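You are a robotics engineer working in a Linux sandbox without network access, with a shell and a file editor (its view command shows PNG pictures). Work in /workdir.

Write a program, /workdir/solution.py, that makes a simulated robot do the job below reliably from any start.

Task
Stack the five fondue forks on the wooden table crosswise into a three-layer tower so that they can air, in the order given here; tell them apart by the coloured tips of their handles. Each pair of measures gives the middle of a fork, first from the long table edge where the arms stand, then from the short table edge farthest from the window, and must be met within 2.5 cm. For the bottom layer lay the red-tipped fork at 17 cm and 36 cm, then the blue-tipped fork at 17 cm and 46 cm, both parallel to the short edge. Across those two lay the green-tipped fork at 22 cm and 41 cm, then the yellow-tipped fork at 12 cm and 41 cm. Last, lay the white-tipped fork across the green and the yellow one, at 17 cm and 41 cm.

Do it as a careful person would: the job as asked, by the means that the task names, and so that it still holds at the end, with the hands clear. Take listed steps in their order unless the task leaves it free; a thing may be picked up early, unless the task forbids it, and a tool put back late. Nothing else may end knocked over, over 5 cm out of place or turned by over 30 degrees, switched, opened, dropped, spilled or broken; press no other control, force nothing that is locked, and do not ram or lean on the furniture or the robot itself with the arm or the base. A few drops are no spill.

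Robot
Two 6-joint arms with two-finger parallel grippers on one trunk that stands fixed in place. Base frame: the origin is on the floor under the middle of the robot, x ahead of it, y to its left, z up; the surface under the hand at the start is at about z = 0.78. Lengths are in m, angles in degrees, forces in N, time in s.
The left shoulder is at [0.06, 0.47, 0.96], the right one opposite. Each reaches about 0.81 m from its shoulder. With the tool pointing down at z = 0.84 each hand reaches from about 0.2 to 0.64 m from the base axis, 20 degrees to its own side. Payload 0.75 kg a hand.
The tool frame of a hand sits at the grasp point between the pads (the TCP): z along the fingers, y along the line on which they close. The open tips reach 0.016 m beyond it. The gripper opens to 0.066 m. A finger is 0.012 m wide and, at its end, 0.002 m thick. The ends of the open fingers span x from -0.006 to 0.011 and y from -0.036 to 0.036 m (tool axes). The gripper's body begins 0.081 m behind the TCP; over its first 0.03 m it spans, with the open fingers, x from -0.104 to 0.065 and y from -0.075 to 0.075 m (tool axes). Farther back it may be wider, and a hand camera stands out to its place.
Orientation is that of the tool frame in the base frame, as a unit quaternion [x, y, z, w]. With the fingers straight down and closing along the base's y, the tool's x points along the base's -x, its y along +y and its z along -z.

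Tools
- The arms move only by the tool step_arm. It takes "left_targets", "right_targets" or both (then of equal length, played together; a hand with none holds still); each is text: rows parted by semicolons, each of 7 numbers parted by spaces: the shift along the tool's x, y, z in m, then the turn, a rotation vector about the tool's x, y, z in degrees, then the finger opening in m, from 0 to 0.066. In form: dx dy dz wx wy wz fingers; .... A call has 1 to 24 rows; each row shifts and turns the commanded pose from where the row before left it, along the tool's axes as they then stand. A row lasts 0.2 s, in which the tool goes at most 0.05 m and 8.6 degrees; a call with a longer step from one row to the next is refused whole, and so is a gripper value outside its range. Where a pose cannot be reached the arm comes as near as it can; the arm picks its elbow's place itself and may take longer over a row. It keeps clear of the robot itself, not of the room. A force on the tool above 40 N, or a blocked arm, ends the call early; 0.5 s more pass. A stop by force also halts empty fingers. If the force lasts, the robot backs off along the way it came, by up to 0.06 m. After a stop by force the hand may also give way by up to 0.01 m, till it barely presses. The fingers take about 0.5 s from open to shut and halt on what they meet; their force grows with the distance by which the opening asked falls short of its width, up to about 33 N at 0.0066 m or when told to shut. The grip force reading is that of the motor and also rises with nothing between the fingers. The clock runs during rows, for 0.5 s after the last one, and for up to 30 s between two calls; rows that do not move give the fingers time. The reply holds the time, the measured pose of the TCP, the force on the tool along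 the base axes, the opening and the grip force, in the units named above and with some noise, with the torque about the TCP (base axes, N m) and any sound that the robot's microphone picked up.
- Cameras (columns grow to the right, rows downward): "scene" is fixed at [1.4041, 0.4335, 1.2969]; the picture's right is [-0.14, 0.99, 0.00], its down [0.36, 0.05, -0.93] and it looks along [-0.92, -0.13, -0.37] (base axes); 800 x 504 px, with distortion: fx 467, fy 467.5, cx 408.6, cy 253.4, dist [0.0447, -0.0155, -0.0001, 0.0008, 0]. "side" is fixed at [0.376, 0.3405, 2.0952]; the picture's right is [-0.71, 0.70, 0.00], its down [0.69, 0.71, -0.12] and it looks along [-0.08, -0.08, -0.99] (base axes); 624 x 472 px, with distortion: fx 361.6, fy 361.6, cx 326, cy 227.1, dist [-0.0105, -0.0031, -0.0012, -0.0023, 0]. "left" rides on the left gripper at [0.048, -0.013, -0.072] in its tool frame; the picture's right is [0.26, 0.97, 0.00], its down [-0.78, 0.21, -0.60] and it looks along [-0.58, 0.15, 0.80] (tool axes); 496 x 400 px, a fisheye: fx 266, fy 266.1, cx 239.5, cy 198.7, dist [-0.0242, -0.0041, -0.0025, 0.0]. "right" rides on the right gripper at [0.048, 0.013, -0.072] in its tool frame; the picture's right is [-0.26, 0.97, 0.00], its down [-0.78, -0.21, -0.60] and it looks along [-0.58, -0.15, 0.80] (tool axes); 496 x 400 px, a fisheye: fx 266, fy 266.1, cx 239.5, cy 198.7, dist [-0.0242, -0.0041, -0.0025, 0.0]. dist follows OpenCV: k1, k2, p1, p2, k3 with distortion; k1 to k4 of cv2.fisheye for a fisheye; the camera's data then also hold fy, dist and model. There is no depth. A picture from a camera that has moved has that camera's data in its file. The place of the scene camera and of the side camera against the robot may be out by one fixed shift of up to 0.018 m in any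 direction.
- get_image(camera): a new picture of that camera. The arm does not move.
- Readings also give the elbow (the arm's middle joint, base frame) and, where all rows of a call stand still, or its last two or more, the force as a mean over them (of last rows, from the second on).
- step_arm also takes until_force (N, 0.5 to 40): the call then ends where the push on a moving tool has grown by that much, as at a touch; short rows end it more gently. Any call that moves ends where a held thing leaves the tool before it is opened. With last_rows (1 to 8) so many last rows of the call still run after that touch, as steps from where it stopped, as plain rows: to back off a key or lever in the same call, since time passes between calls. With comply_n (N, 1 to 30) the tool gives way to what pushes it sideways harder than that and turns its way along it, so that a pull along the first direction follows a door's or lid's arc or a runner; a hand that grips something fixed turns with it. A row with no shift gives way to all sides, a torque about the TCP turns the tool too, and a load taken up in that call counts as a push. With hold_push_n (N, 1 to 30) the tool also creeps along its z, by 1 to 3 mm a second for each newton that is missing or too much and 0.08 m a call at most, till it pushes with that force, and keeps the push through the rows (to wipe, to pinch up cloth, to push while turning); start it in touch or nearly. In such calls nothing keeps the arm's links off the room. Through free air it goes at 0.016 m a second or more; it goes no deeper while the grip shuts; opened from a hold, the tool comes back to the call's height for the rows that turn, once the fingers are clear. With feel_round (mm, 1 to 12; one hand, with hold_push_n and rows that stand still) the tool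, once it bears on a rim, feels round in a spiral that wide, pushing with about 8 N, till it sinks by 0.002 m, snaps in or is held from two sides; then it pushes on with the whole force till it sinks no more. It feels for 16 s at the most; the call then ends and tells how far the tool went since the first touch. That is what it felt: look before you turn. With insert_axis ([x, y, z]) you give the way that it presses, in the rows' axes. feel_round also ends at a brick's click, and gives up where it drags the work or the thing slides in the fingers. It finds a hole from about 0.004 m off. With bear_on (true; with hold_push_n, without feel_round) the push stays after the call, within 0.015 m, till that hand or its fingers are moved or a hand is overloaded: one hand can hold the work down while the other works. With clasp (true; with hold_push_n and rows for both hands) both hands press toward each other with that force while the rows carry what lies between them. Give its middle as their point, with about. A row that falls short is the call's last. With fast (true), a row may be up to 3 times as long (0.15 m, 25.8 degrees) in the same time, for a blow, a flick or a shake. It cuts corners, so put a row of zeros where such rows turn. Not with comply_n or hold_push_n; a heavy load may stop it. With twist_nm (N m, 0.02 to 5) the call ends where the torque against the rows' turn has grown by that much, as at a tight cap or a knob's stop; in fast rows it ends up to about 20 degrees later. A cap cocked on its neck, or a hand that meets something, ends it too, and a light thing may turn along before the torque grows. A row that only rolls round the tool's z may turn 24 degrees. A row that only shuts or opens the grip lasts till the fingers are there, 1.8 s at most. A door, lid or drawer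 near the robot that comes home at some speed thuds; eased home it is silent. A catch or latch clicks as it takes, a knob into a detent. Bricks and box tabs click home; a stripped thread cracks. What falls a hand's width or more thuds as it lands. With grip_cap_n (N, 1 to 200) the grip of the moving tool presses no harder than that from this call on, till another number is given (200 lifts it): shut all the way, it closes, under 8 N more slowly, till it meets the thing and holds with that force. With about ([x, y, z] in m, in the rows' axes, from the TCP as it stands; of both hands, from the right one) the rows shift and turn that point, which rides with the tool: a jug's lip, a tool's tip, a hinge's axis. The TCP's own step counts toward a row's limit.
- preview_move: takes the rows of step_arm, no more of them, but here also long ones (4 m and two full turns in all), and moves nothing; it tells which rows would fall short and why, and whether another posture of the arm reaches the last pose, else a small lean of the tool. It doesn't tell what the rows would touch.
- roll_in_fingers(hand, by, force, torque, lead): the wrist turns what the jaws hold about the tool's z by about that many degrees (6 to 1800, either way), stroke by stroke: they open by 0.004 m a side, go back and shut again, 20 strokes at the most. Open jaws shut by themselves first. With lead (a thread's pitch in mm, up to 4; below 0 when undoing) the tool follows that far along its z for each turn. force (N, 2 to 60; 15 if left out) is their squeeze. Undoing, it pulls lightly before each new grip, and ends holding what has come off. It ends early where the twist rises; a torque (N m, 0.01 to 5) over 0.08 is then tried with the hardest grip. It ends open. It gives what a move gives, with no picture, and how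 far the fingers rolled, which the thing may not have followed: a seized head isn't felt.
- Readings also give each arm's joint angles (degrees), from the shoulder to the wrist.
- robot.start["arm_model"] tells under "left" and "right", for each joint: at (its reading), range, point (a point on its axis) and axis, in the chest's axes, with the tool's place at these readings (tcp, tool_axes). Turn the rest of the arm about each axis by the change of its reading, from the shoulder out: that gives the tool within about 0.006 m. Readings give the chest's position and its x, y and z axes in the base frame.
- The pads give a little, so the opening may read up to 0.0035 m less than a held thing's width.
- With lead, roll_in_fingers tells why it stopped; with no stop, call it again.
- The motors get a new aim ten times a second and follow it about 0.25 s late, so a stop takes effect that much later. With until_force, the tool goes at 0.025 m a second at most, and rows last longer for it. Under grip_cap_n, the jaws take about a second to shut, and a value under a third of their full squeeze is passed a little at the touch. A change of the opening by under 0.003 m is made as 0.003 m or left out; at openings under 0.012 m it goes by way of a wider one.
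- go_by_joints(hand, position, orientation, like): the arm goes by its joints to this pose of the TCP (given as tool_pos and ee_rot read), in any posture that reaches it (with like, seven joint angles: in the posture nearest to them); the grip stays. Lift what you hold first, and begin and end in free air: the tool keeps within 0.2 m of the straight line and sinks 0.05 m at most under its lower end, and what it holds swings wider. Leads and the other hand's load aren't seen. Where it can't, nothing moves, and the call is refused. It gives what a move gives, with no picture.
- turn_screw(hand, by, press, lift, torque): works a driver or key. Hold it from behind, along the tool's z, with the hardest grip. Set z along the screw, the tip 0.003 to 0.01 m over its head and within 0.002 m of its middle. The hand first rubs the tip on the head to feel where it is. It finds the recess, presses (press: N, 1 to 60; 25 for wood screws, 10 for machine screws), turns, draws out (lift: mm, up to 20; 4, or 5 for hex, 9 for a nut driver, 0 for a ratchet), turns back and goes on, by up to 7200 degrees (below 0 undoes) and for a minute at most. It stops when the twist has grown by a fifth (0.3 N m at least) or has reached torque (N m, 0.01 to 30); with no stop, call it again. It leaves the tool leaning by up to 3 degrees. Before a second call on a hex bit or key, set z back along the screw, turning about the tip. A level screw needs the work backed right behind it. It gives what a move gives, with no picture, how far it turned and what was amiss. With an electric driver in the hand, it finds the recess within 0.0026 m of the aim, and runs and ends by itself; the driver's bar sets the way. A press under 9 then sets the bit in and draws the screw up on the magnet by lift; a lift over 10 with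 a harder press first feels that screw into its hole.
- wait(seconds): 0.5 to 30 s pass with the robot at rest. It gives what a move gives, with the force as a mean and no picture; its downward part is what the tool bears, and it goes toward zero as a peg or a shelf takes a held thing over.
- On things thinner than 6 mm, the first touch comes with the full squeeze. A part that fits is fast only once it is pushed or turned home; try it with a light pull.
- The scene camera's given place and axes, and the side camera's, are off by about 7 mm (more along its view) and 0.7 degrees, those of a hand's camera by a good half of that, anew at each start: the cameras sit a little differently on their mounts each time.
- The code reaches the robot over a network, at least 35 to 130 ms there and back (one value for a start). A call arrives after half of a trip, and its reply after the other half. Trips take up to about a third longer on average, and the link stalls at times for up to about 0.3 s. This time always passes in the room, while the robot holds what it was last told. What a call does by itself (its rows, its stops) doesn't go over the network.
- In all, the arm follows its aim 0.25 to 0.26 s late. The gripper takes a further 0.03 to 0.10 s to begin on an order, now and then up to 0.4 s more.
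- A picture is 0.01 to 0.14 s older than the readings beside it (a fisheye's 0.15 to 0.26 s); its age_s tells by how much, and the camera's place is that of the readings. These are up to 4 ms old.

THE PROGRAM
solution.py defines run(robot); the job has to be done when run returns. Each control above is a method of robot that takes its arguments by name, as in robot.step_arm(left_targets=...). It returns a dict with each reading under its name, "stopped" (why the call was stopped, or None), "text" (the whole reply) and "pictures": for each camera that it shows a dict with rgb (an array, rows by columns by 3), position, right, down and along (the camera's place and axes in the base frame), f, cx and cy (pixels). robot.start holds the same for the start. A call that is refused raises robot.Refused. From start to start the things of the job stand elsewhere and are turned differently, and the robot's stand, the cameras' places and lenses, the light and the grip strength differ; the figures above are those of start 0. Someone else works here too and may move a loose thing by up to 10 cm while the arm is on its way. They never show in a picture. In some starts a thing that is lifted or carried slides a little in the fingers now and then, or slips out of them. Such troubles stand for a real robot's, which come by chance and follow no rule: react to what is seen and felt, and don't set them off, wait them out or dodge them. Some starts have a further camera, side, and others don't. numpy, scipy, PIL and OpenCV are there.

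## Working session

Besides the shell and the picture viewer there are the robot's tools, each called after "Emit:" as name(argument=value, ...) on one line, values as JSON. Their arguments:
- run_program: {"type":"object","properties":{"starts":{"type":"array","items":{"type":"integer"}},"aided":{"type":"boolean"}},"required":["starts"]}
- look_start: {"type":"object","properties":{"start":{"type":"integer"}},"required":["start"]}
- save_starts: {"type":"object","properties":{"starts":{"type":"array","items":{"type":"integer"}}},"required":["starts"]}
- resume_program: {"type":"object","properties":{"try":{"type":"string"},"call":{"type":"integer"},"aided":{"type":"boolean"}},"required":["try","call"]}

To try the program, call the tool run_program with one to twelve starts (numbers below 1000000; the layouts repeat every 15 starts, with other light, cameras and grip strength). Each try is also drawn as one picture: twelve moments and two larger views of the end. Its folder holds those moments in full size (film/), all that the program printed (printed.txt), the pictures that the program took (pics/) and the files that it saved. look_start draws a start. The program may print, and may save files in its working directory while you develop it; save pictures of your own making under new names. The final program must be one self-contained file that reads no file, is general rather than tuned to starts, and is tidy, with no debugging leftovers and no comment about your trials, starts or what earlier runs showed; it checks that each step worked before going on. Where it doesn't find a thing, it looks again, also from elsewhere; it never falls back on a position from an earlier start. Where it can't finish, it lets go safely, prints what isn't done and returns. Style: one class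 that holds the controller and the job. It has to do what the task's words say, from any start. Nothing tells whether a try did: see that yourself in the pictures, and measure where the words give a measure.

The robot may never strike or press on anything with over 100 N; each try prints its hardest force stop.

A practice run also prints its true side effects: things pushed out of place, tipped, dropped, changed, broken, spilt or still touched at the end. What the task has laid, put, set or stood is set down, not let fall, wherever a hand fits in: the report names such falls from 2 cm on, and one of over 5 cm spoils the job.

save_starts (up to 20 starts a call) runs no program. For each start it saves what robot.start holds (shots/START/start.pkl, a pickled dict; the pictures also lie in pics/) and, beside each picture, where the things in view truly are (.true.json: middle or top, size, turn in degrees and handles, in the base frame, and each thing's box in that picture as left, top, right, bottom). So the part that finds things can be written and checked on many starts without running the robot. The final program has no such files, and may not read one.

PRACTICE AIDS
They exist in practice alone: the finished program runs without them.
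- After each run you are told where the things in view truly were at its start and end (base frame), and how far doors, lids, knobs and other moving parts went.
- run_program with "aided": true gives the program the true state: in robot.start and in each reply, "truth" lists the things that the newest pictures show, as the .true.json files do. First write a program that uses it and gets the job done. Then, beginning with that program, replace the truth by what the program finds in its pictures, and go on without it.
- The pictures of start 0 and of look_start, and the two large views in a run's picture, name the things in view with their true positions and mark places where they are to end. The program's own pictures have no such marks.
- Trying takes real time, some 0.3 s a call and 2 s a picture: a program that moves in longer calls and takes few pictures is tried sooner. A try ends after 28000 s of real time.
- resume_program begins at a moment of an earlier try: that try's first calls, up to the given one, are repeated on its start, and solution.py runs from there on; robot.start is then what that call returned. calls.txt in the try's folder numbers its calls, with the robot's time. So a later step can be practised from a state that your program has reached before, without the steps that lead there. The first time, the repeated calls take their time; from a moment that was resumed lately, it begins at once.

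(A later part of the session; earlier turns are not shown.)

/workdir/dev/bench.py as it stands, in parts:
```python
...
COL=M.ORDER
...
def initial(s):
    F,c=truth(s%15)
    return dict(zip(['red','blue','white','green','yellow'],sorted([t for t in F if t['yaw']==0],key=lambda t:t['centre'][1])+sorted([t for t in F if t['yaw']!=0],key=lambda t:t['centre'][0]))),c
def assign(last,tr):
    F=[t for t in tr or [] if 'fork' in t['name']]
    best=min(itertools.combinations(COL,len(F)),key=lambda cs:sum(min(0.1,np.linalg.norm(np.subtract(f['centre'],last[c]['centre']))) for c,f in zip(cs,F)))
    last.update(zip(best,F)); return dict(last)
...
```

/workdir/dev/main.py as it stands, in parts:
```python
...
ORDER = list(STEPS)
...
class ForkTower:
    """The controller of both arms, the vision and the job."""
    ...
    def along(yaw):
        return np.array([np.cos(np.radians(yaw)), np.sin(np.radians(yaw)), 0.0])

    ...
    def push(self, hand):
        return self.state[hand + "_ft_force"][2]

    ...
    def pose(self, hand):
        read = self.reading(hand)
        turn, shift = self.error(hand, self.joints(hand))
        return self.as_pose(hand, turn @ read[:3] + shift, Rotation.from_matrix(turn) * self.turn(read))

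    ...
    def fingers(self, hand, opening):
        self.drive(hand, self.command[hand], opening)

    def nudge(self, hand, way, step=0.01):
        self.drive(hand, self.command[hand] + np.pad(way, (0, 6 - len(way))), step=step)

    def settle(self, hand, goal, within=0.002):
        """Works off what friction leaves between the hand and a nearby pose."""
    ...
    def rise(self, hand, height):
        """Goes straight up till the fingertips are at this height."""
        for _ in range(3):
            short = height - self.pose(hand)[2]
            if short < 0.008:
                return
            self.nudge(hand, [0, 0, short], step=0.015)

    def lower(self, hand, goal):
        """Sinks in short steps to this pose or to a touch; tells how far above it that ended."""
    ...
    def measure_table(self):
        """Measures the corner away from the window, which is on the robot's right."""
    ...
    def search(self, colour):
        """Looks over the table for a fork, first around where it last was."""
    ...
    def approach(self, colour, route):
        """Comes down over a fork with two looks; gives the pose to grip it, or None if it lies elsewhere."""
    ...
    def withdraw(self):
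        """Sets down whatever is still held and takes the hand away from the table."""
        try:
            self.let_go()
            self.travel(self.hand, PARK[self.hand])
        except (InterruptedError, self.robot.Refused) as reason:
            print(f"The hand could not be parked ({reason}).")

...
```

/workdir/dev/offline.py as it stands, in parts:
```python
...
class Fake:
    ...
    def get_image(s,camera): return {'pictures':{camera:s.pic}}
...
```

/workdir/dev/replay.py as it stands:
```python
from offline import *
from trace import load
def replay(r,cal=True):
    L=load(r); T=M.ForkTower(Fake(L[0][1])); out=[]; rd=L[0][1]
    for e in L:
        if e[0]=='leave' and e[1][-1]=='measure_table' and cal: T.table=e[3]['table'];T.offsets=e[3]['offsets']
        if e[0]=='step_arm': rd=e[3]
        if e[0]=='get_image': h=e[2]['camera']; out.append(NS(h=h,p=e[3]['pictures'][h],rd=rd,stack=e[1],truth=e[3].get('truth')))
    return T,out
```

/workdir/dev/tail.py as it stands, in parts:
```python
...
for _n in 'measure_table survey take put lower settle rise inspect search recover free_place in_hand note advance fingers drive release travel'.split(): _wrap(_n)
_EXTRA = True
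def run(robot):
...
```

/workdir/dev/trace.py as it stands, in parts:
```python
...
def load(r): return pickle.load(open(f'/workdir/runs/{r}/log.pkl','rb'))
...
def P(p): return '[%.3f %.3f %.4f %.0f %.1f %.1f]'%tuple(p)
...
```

View /workdir/v/o.png

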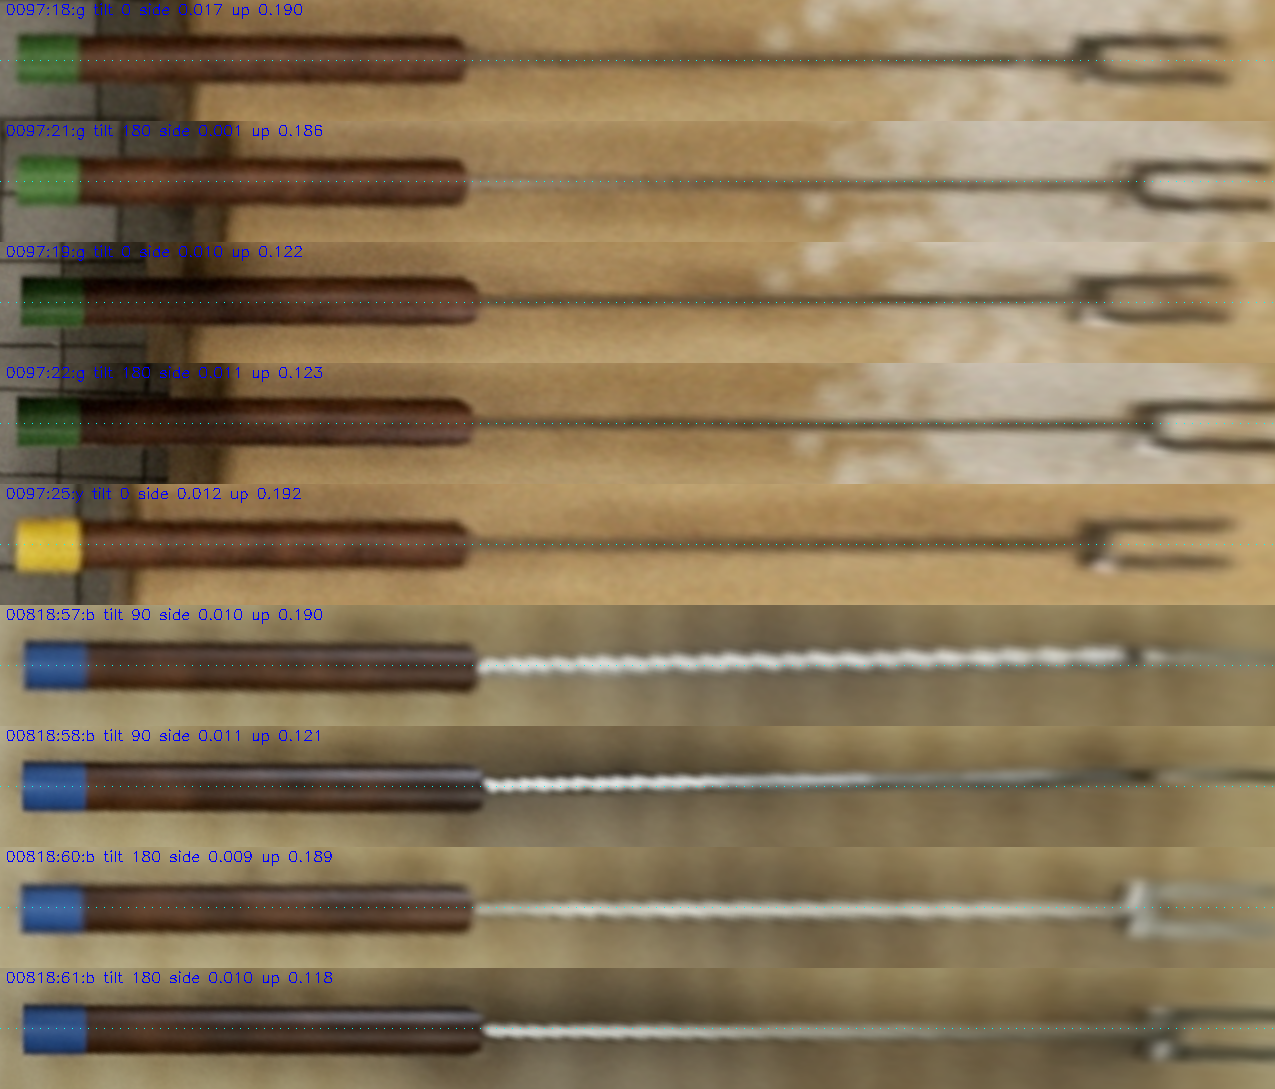

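```bash
cd /workdir/dev; export OMP_NUM_THREADS=1; cat > t15.py <<'E'
# when does a fork change its face?
from bench import *
import glob
from trace import P
for d in sorted(sum((glob.glob(f'/workdir/runs/{a}*') for a in sys.argv[1:]),[])):
    run=os.path.basename(d); L=load(run); last,c=initial(int(run.split('start')[1])); face=dict.fromkeys(COL,0); hist=[]; prev=dict(last)
    for e in L[1:]:
        if e[0]=='step_arm': r=e[3]; h=list(e[2])[0].split('_')[0]
        if e[0]=='leave': pose=e[3]['pose']
        if e[0]=='truth':
            assign(last,e[2])
            for k in COL:
                f=round(last[k]['tilt']/90)
                if f!=face[k]:
                    face[k]=f; print(run,k,r['time_s'],e[1][1:],P(pose[h]),r[h+'_opening'],'now',last[k]['centre'],last[k]['tilt'],'was',prev[k]['centre'],prev[k]['tilt'],'hand was',was)
            prev=dict(last); was=P(pose[h])
    print(run,[last[k].get('foot_top_z') for k in COL]) if any(face.values()) else 0
E
python t15.py 006 007 008 009 | cut -c1-250
```

```text
008_start18 blue 663.0 ['recover', 'release', 'fingers'] [0.352 -0.042 0.8599 1 -1.4 1.3] 0.024 now [0.415, -0.054, 0.785] 90 was [0.424, -0.04, 0.785] 1 hand was [0.356 -0.037 0.7864 -0 0.5 -0.3]
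008_start18 blue 700.9 ['recover', 'release', 'fingers'] [0.338 -0.059 0.8574 0 -1.4 0.9] 0.024 now [0.407, -0.074, 0.785] 180 was [0.415, -0.055, 0.786] 90 hand was [0.343 -0.053 0.7866 -0 0.6 -0.6]
008_start18 yellow 839.6 ['recover', 'release', 'fingers'] [0.330 0.076 0.8497 1 10.1 -2.5] 0.024 now [0.396, 0.067, 0.785] 90 was [0.402, 0.081, 0.786] 15 hand was [0.333 0.083 0.7898 0 12.5 -4.1]
008_start18 [[0.78, 0.79], [0.774, 0.793], [0.782, 0.799], [0.787, 0.802], [0.784, 0.813]]
008_start26 yellow 515.2 ['put', 'release', 'fingers'] [0.631 -0.338 0.7900 90 -12.4 -1.0] 0.0333 now [0.635, -0.264, 0.785] 90 was [0.621, -0.264, 0.81] 10 hand was [0.625 -0.337 0.7995 90 -9.8 -0.3]
008_start26 blue 619.7 ['put', 'release', 'fingers'] [0.401 0.008 0.7948 0 -6.2 -4.1] 0.0339 now [0.476, 0.003, 0.785] 90 was [0.477, 0.011, 0.803] 6 hand was [0.402 0.006 0.8013 0 -6.1 -4.1]
008_start26 green 674.5 ['put', 'release', 'fingers'] [0.517 -0.115 0.7984 90 -9.4 -1.5] 0.0339 now [0.528, -0.042, 0.791] 90 was [0.517, -0.04, 0.801] 10 hand was [0.519 -0.114 0.8019 90 -9.7 -1.7]
008_start26 [[0.78, 0.79], [0.78, 0.791], [0.783, 0.798], [0.787, 0.802], [0.791, 0.81]]
009_start7 green 162.1 ['recover', 'release', 'fingers'] [0.408 -0.436 0.8752 89 1.8 0.3] 0.024 now [0.392, -0.369, 0.785] 180 was [0.412, -0.361, 0.785] 0 hand was [0.413 -0.435 0.7862 90 0.5 -0.0]
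009_start7 [[0.78, 0.79], [0.78, 0.79], [0.774, 0.798], [0.79, 0.8], [0.79, 0.806]]
```

```bash
cd /workdir/dev; cat > exp_roll.py <<'E'

# ---- development only: roll experiments
def _state(self, hand, colour):
    f = self.forks[colour]
    tr = [t for t in self.robot.get_image(camera=hand)['truth'] if 'fork' in t['name']]
    t = min(tr, key=lambda t: np.linalg.norm(np.subtract(t['centre'], f.middle)))
    return t
def _run(self):
    self.measure_table()
    for colour in ORDER:
        if colour not in self.forks: self.search(colour)
    for colour in ('white', 'yellow'):
        side = 1 if colour == 'white' else -1
        for k, (press, offset) in enumerate([(0.006, 0), (0.010, 0), (0.006, 0.002), (0.010, 0.002), (0.006, -0.002), (0.003, 0), (0.006, 0), (0.010, 0)]):
            if k == 4: side = -side
            pick = None
            while pick is None:
                route = self.route(self.forks[colour], self.forks[colour], -0.055)
                pick = self.approach(colour, route)
            h = route.hand; t0 = _state(self, h, colour)
            aside = side * self.along(pick[3] + 90) * (-1 if colour == 'yellow' else 1)
            top = pick.copy(); top[2] += 0.010; top[:3] += offset * aside
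            try:
                self.fingers(h, 0); self.settle(h, top + [0, 0, 0.015, 0, 0, 0]); above = self.lower(h, top); p0 = self.pose(h)
                self.nudge(h, [0, 0, -press]); f0 = self.push(h); log = []
                for _ in range(3):
                    self.nudge(h, 0.009 * aside, step=0.003); t = _state(self, h, colour); p = self.pose(h)
                    log.append('%.0f/%.1f/F%.0f:%d,%.0f' % ((p - p0)[:3] @ aside * 1000, (p - p0)[2] * 1000, self.push(h), t['tilt'], np.subtract(t['centre'], t0['centre']) @ aside * 1000))
                self.rise(h, 0.82)
            except InterruptedError as e:
                print('stop', e); self.rise(h, 0.83); continue
            t = _state(self, h, colour)
            print(colour[0], press, offset, 'off %.1f above %.1f F%.0f' % ((p0[:3] - t0['centre']) @ aside * 1000, above * 1000, f0), *log, '|', t0['tilt'], '->', t['tilt'], 'yaw', t['yaw'])
    self.withdraw()
ForkTower.run = _run
E
sed 's/_EXTRA = True/_EXTRA = False/' tail.py > tail0.py; cat main.py exp_roll.py tail0.py > ../solution.py
```

```text
(no output)
```

Emit:
run_program(starts=[45,54], aided=true)

```text
start 45: the program ran to its end; ended at 501 s after 459 calls; force stops 0; side effects: none; picture: runs/010_start45/film.png
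truly, at the start (base frame, m): fondue fork middle [0.386, 0.159, 0.785], turned 0.0 degrees; table edge top [0.39, 0.4, 0.78], turned 0.0 degrees; fondue fork middle [0.352, 0.209, 0.785], turned 0.0 degrees; fondue fork middle [0.435, -0.252, 0.785], turned 90.0 degrees; fondue fork middle [0.553, -0.308, 0.785], turned 90.0 degrees; fondue fork middle [0.363, 0.373, 0.785], turned 0.0 degrees; chicory leaf middle [0.546, 0.316, 0.785], turned -89.0 degrees; kitchen scale tare button middle [0.574, 0.045, 0.799], slid to -0.0 (shut 0.0, open 0.002); chicory leaf middle [0.6, 0.318, 0.785], turned -91.0 degrees; kitchen scale middle [0.66, 0.1, 0.789], turned -90.0 degrees; chicory leaf middle [0.541, 0.443, 0.785], turned -90.0 degrees; apple ring middle [0.672, 0.276, 0.784], turned -97.0 degrees; chicory leaf middle [0.602, 0.442, 0.785], turned -91.0 degrees; apple ring middle [0.672, 0.365, 0.784], turned -96.0 degrees; apple ring middle [0.673, 0.454, 0.784], turned -114.0 degrees
truly, at the end (base frame, m): fondue fork middle [0.386, 0.159, 0.785], turned 0.0 degrees; table edge top [0.39, 0.4, 0.78], turned 0.0 degrees; fondue fork middle [0.352, 0.209, 0.785], turned 0.0 degrees; fondue fork middle [0.433, -0.252, 0.785], turned 87.0 degrees; fondue fork middle [0.453, -0.308, 0.785], turned 83.0 degrees; fondue fork middle [0.364, 0.357, 0.785], turned 5.0 degrees; chicory leaf middle [0.546, 0.316, 0.785], turned -89.0 degrees; chicory leaf middle [0.541, 0.443, 0.785], turned -90.0 degrees; chicory leaf middle [0.6, 0.318, 0.785], turned -91.0 degrees; chicory leaf middle [0.602, 0.442, 0.785], turned -91.0 degrees; flake roller crank middle [0.684, -0.39, 0.882], turned to -0.0 degrees (shut 0.0, open 360.0); apple ring middle [0.672, 0.365, 0.784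], turned -96.0 degrees; apple ring middle [0.672, 0.276, 0.784], turned -97.0 degrees; apple ring middle [0.673, 0.454, 0.784], turned -114.0 degrees
truly, parts that move: kitchen scale tare button slides from 0 (shut) to 2 (open) mm: -0 at the start, -0 to -0 on the way, -0 at the end; flake roller crank turns from 0 (shut) to 360 (open) degrees: -0 at the start, -0 to -0 on the way, -0 at the end
w 0.006 0 off -1.6 above 0.1 F14 3/-0.3/F14:0,4 11/0.2/F15:0,12 20/0.0/F14:0,22 | 0 -> 0 yaw 0.0
w 0.01 0 off -0.2 above 0.4 F21 3/-0.4/F18:1,4 10/-0.2/F17:1,12 19/-0.3/F15:1,21 | 0 -> 0 yaw 0.0
w 0.006 0.002 off -0.4 above 0.2 F14 8/-1.4/F7:0,-1 17/-1.9/F4:0,-1 26/-2.5/F5:0,-1 | 0 -> 0 yaw 1.0
w 0.01 0.002 off -0.9 above 0.0 F26 2/-0.0/F24:1,2 16/-4.7/F8:90,13 25/-5.5/F5:90,13 | 0 -> 90 yaw 5.0
w 0.006 -0.002 off 1.3 above 1.3 F11 8/0.1/F8:90,8 16/-0.2/F8:90,16 25/-0.0/F7:90,26 | 90 -> 90 yaw 5.0
w 0.003 0 off 2.4 above 1.2 F4 7/0.3/F4:90,6 17/0.0/F2:90,6 25/0.9/F2:90,6 | 90 -> 90 yaw 5.0
w 0.006 0 off 2.3 above 1.2 F14 6/0.1/F14:88,5 15/-0.1/F10:89,14 23/0.1/F11:89,22 | 90 -> 90 yaw 5.0
w 0.01 0 off 2.4 above 1.2 F26 7/-0.0/F22:87,6 16/0.1/F21:88,15 25/0.1/F19:87,24 | 90 -> 90 yaw 5.0
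y 0.006 0 off 1.9 above -2.8 F6 2/-0.4/F6:0,4 11/-0.3/F6:0,12 19/-0.1/F6:0,21 | 0 -> 0 yaw 90.0
y 0.01 0 off 0.1 above -2.5 F9 7/-7.2/F6:0,10 13/-10.4/F1:0,16 21/-10.2/F1:0,24 | 0 -> 0 yaw 86.0
y 0.006 0.002 off 3.0 above -2.1 F6 2/-0.7/F7:0,4 10/-0.9/F6:0,12 19/-0.5/F7:0,21 | 0 -> 0 yaw 86.0
y 0.01 0.002 off 2.3 above -2.2 F13 -2/-0.6/F12:0,0 5/-0.5/F11:0,7 15/-0.3/F10:0,16 | 0 -> 0 yaw 86.0
y 0.006 -0.002 off -3.6 above -2.3 F9 8/-0.0/F6:36,4 15/-3.4/F3:90,7 24/-3.5/F2:90,7 | 0 -> 90 yaw 86.0
y 0.003 0 off 0.6 above -4.8 F5 5/-1.5/F3:90,-1 14/-0.8/F2:90,-1 23/-1.0/F2:90,-1 | 90 -> 90 yaw 85.0
y 0.006 0 off 0.1 above -1.3 F9 6/-4.3/F3:180,4 15/-4.5/F3:180,4 24/-4.8/F2:180,4 | 90 -> 180 yaw 83.0
y 0.01 0 off 0.6 above -2.4 F6 6/-8.6/F2:90,-1 15/-9.0/F3:90,-1 24/-9.1/F1:90,-1 | 180 -> 90 yaw 83.0

start 54: the program ran to its end; ended at 549 s after 493 calls; force stops 0; side effects: none; picture: runs/010_start54/film.png
truly, at the start (base frame, m): fondue fork middle [0.405, 0.191, 0.785], turned 0.0 degrees; table edge top [0.44, 0.45, 0.78], turned 0.0 degrees; fondue fork middle [0.433, 0.262, 0.785], turned 0.0 degrees; fondue fork middle [0.495, -0.27, 0.785], turned 90.0 degrees; fondue fork middle [0.55, -0.216, 0.785], turned 90.0 degrees; fondue fork middle [0.438, 0.308, 0.785], turned 0.0 degrees; chicory leaf middle [0.596, 0.366, 0.785], turned -89.0 degrees; kitchen scale tare button middle [0.624, 0.095, 0.799], slid to -0.0 (shut 0.0, open 0.002); chicory leaf middle [0.65, 0.368, 0.785], turned -91.0 degrees; chicory leaf middle [0.591, 0.493, 0.785], turned -90.0 degrees; kitchen scale middle [0.71, 0.15, 0.789], turned -90.0 degrees; apple ring middle [0.722, 0.326, 0.784], turned -97.0 degrees; chicory leaf middle [0.652, 0.492,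 0.785], turned -91.0 degrees; apple ring middle [0.722, 0.415, 0.784], turned -96.0 degrees
truly, at the end (base frame, m): fondue fork middle [0.405, 0.191, 0.785], turned 0.0 degrees; table edge top [0.44, 0.45, 0.78], turned 0.0 degrees; fondue fork middle [0.433, 0.262, 0.785], turned 0.0 degrees; fondue fork middle [0.431, -0.273, 0.785], turned 89.0 degrees; fondue fork middle [0.488, -0.213, 0.785], turned 93.0 degrees; fondue fork middle [0.442, 0.312, 0.785], turned 4.0 degrees; chicory leaf middle [0.596, 0.366, 0.785], turned -89.0 degrees; chicory leaf middle [0.591, 0.493, 0.785], turned -90.0 degrees; chicory leaf middle [0.65, 0.368, 0.785], turned -91.0 degrees; chicory leaf middle [0.652, 0.492, 0.785], turned -91.0 degrees; flake roller crank middle [0.734, -0.34, 0.882], turned to -0.0 degrees (shut 0.0, open 360.0)
truly, parts that move: kitchen scale tare button slides from 0 (shut) to 2 (open) mm: -0 at the start, -0 to -0 on the way, -0 at the end; flake roller crank turns from 0 (shut) to 360 (open) degrees: -0 at the start, -0 to -0 on the way, -0 at the end
w 0.006 0 off -2.4 above -1.0 F10 0/-0.2/F14:0,0 9/-0.4/F12:1,8 18/-0.2/F10:1,17 | 0 -> 0 yaw 0.0
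w 0.01 0 off -1.3 above -1.1 F21 -0/-0.4/F18:0,-1 8/-0.3/F15:1,8 17/-0.3/F16:1,16 | 0 -> 0 yaw 0.0
w 0.006 0.002 off 1.8 above -0.8 F13 1/-0.2/F12:1,2 10/-0.2/F13:3,9 24/-2.6/F5:90,20 | 0 -> 90 yaw 2.0
w 0.01 0.002 off 2.1 above 0.3 F22 0/-0.7/F20:92,-0 15/-5.2/F6:180,9 23/-6.9/F5:180,9 | 90 -> 180 yaw 3.0
w 0.006 -0.002 off -2.0 above -0.7 F9 6/-0.2/F9:180,5 15/-0.1/F7:180,14 25/-0.2/F5:180,24 | 180 -> 180 yaw 4.0
w 0.003 0 off 0.2 above -0.6 F4 8/0.3/F4:180,2 16/-0.4/F2:180,2 26/0.4/F3:180,2 | 180 -> 180 yaw 4.0
w 0.006 0 off 0.9 above -0.7 F11 6/-0.4/F10:179,5 15/-0.4/F10:179,14 24/-0.2/F9:179,23 | 180 -> 180 yaw 4.0
w 0.01 0 off 2.6 above -0.8 F16 5/-0.5/F15:179,5 15/-0.6/F15:179,14 24/-0.5/F13:179,24 | 180 -> 180 yaw 4.0
y 0.006 0 off -1.6 above -0.5 F11 4/-0.2/F8:0,3 12/-0.2/F8:0,11 21/-0.1/F9:0,20 | 0 -> 0 yaw 90.0
y 0.01 0 off -0.2 above -0.5 F12 -0/-0.2/F10:0,-1 9/-0.1/F11:0,8 18/-0.1/F10:0,17 | 0 -> 0 yaw 90.0
y 0.006 0.002 off 1.8 above -0.3 F7 1/-0.3/F7:1,2 10/-0.4/F7:0,10 19/-0.4/F6:1,19 | 0 -> 0 yaw 91.0
y 0.01 0.002 off 1.0 above -0.5 F12 -1/-0.2/F11:1,-2 8/-0.3/F11:1,7 17/-0.0/F11:1,16 | 0 -> 0 yaw 91.0
y 0.006 -0.002 off -0.4 above -0.5 F11 7/-0.1/F10:0,7 15/-0.1/F10:0,15 24/-0.2/F10:0,24 | 0 -> 0 yaw 91.0
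y 0.003 0 off -0.2 above -0.3 F4 7/-0.2/F2:0,-1 15/-0.1/F1:0,-1 24/0.3/F2:0,-1 | 0 -> 0 yaw 91.0
y 0.006 0 off 0.8 above -0.7 F12 6/0.2/F10:0,8 15/-0.0/F9:0,17 23/0.0/F9:0,25 | 0 -> 0 yaw 91.0
y 0.01 0 off 1.1 above -0.3 F12 10/-0.1/F8:38,7 14/-8.3/F2:90,0 23/-9.2/F2:90,0 | 0 -> 90 yaw 93.0
```

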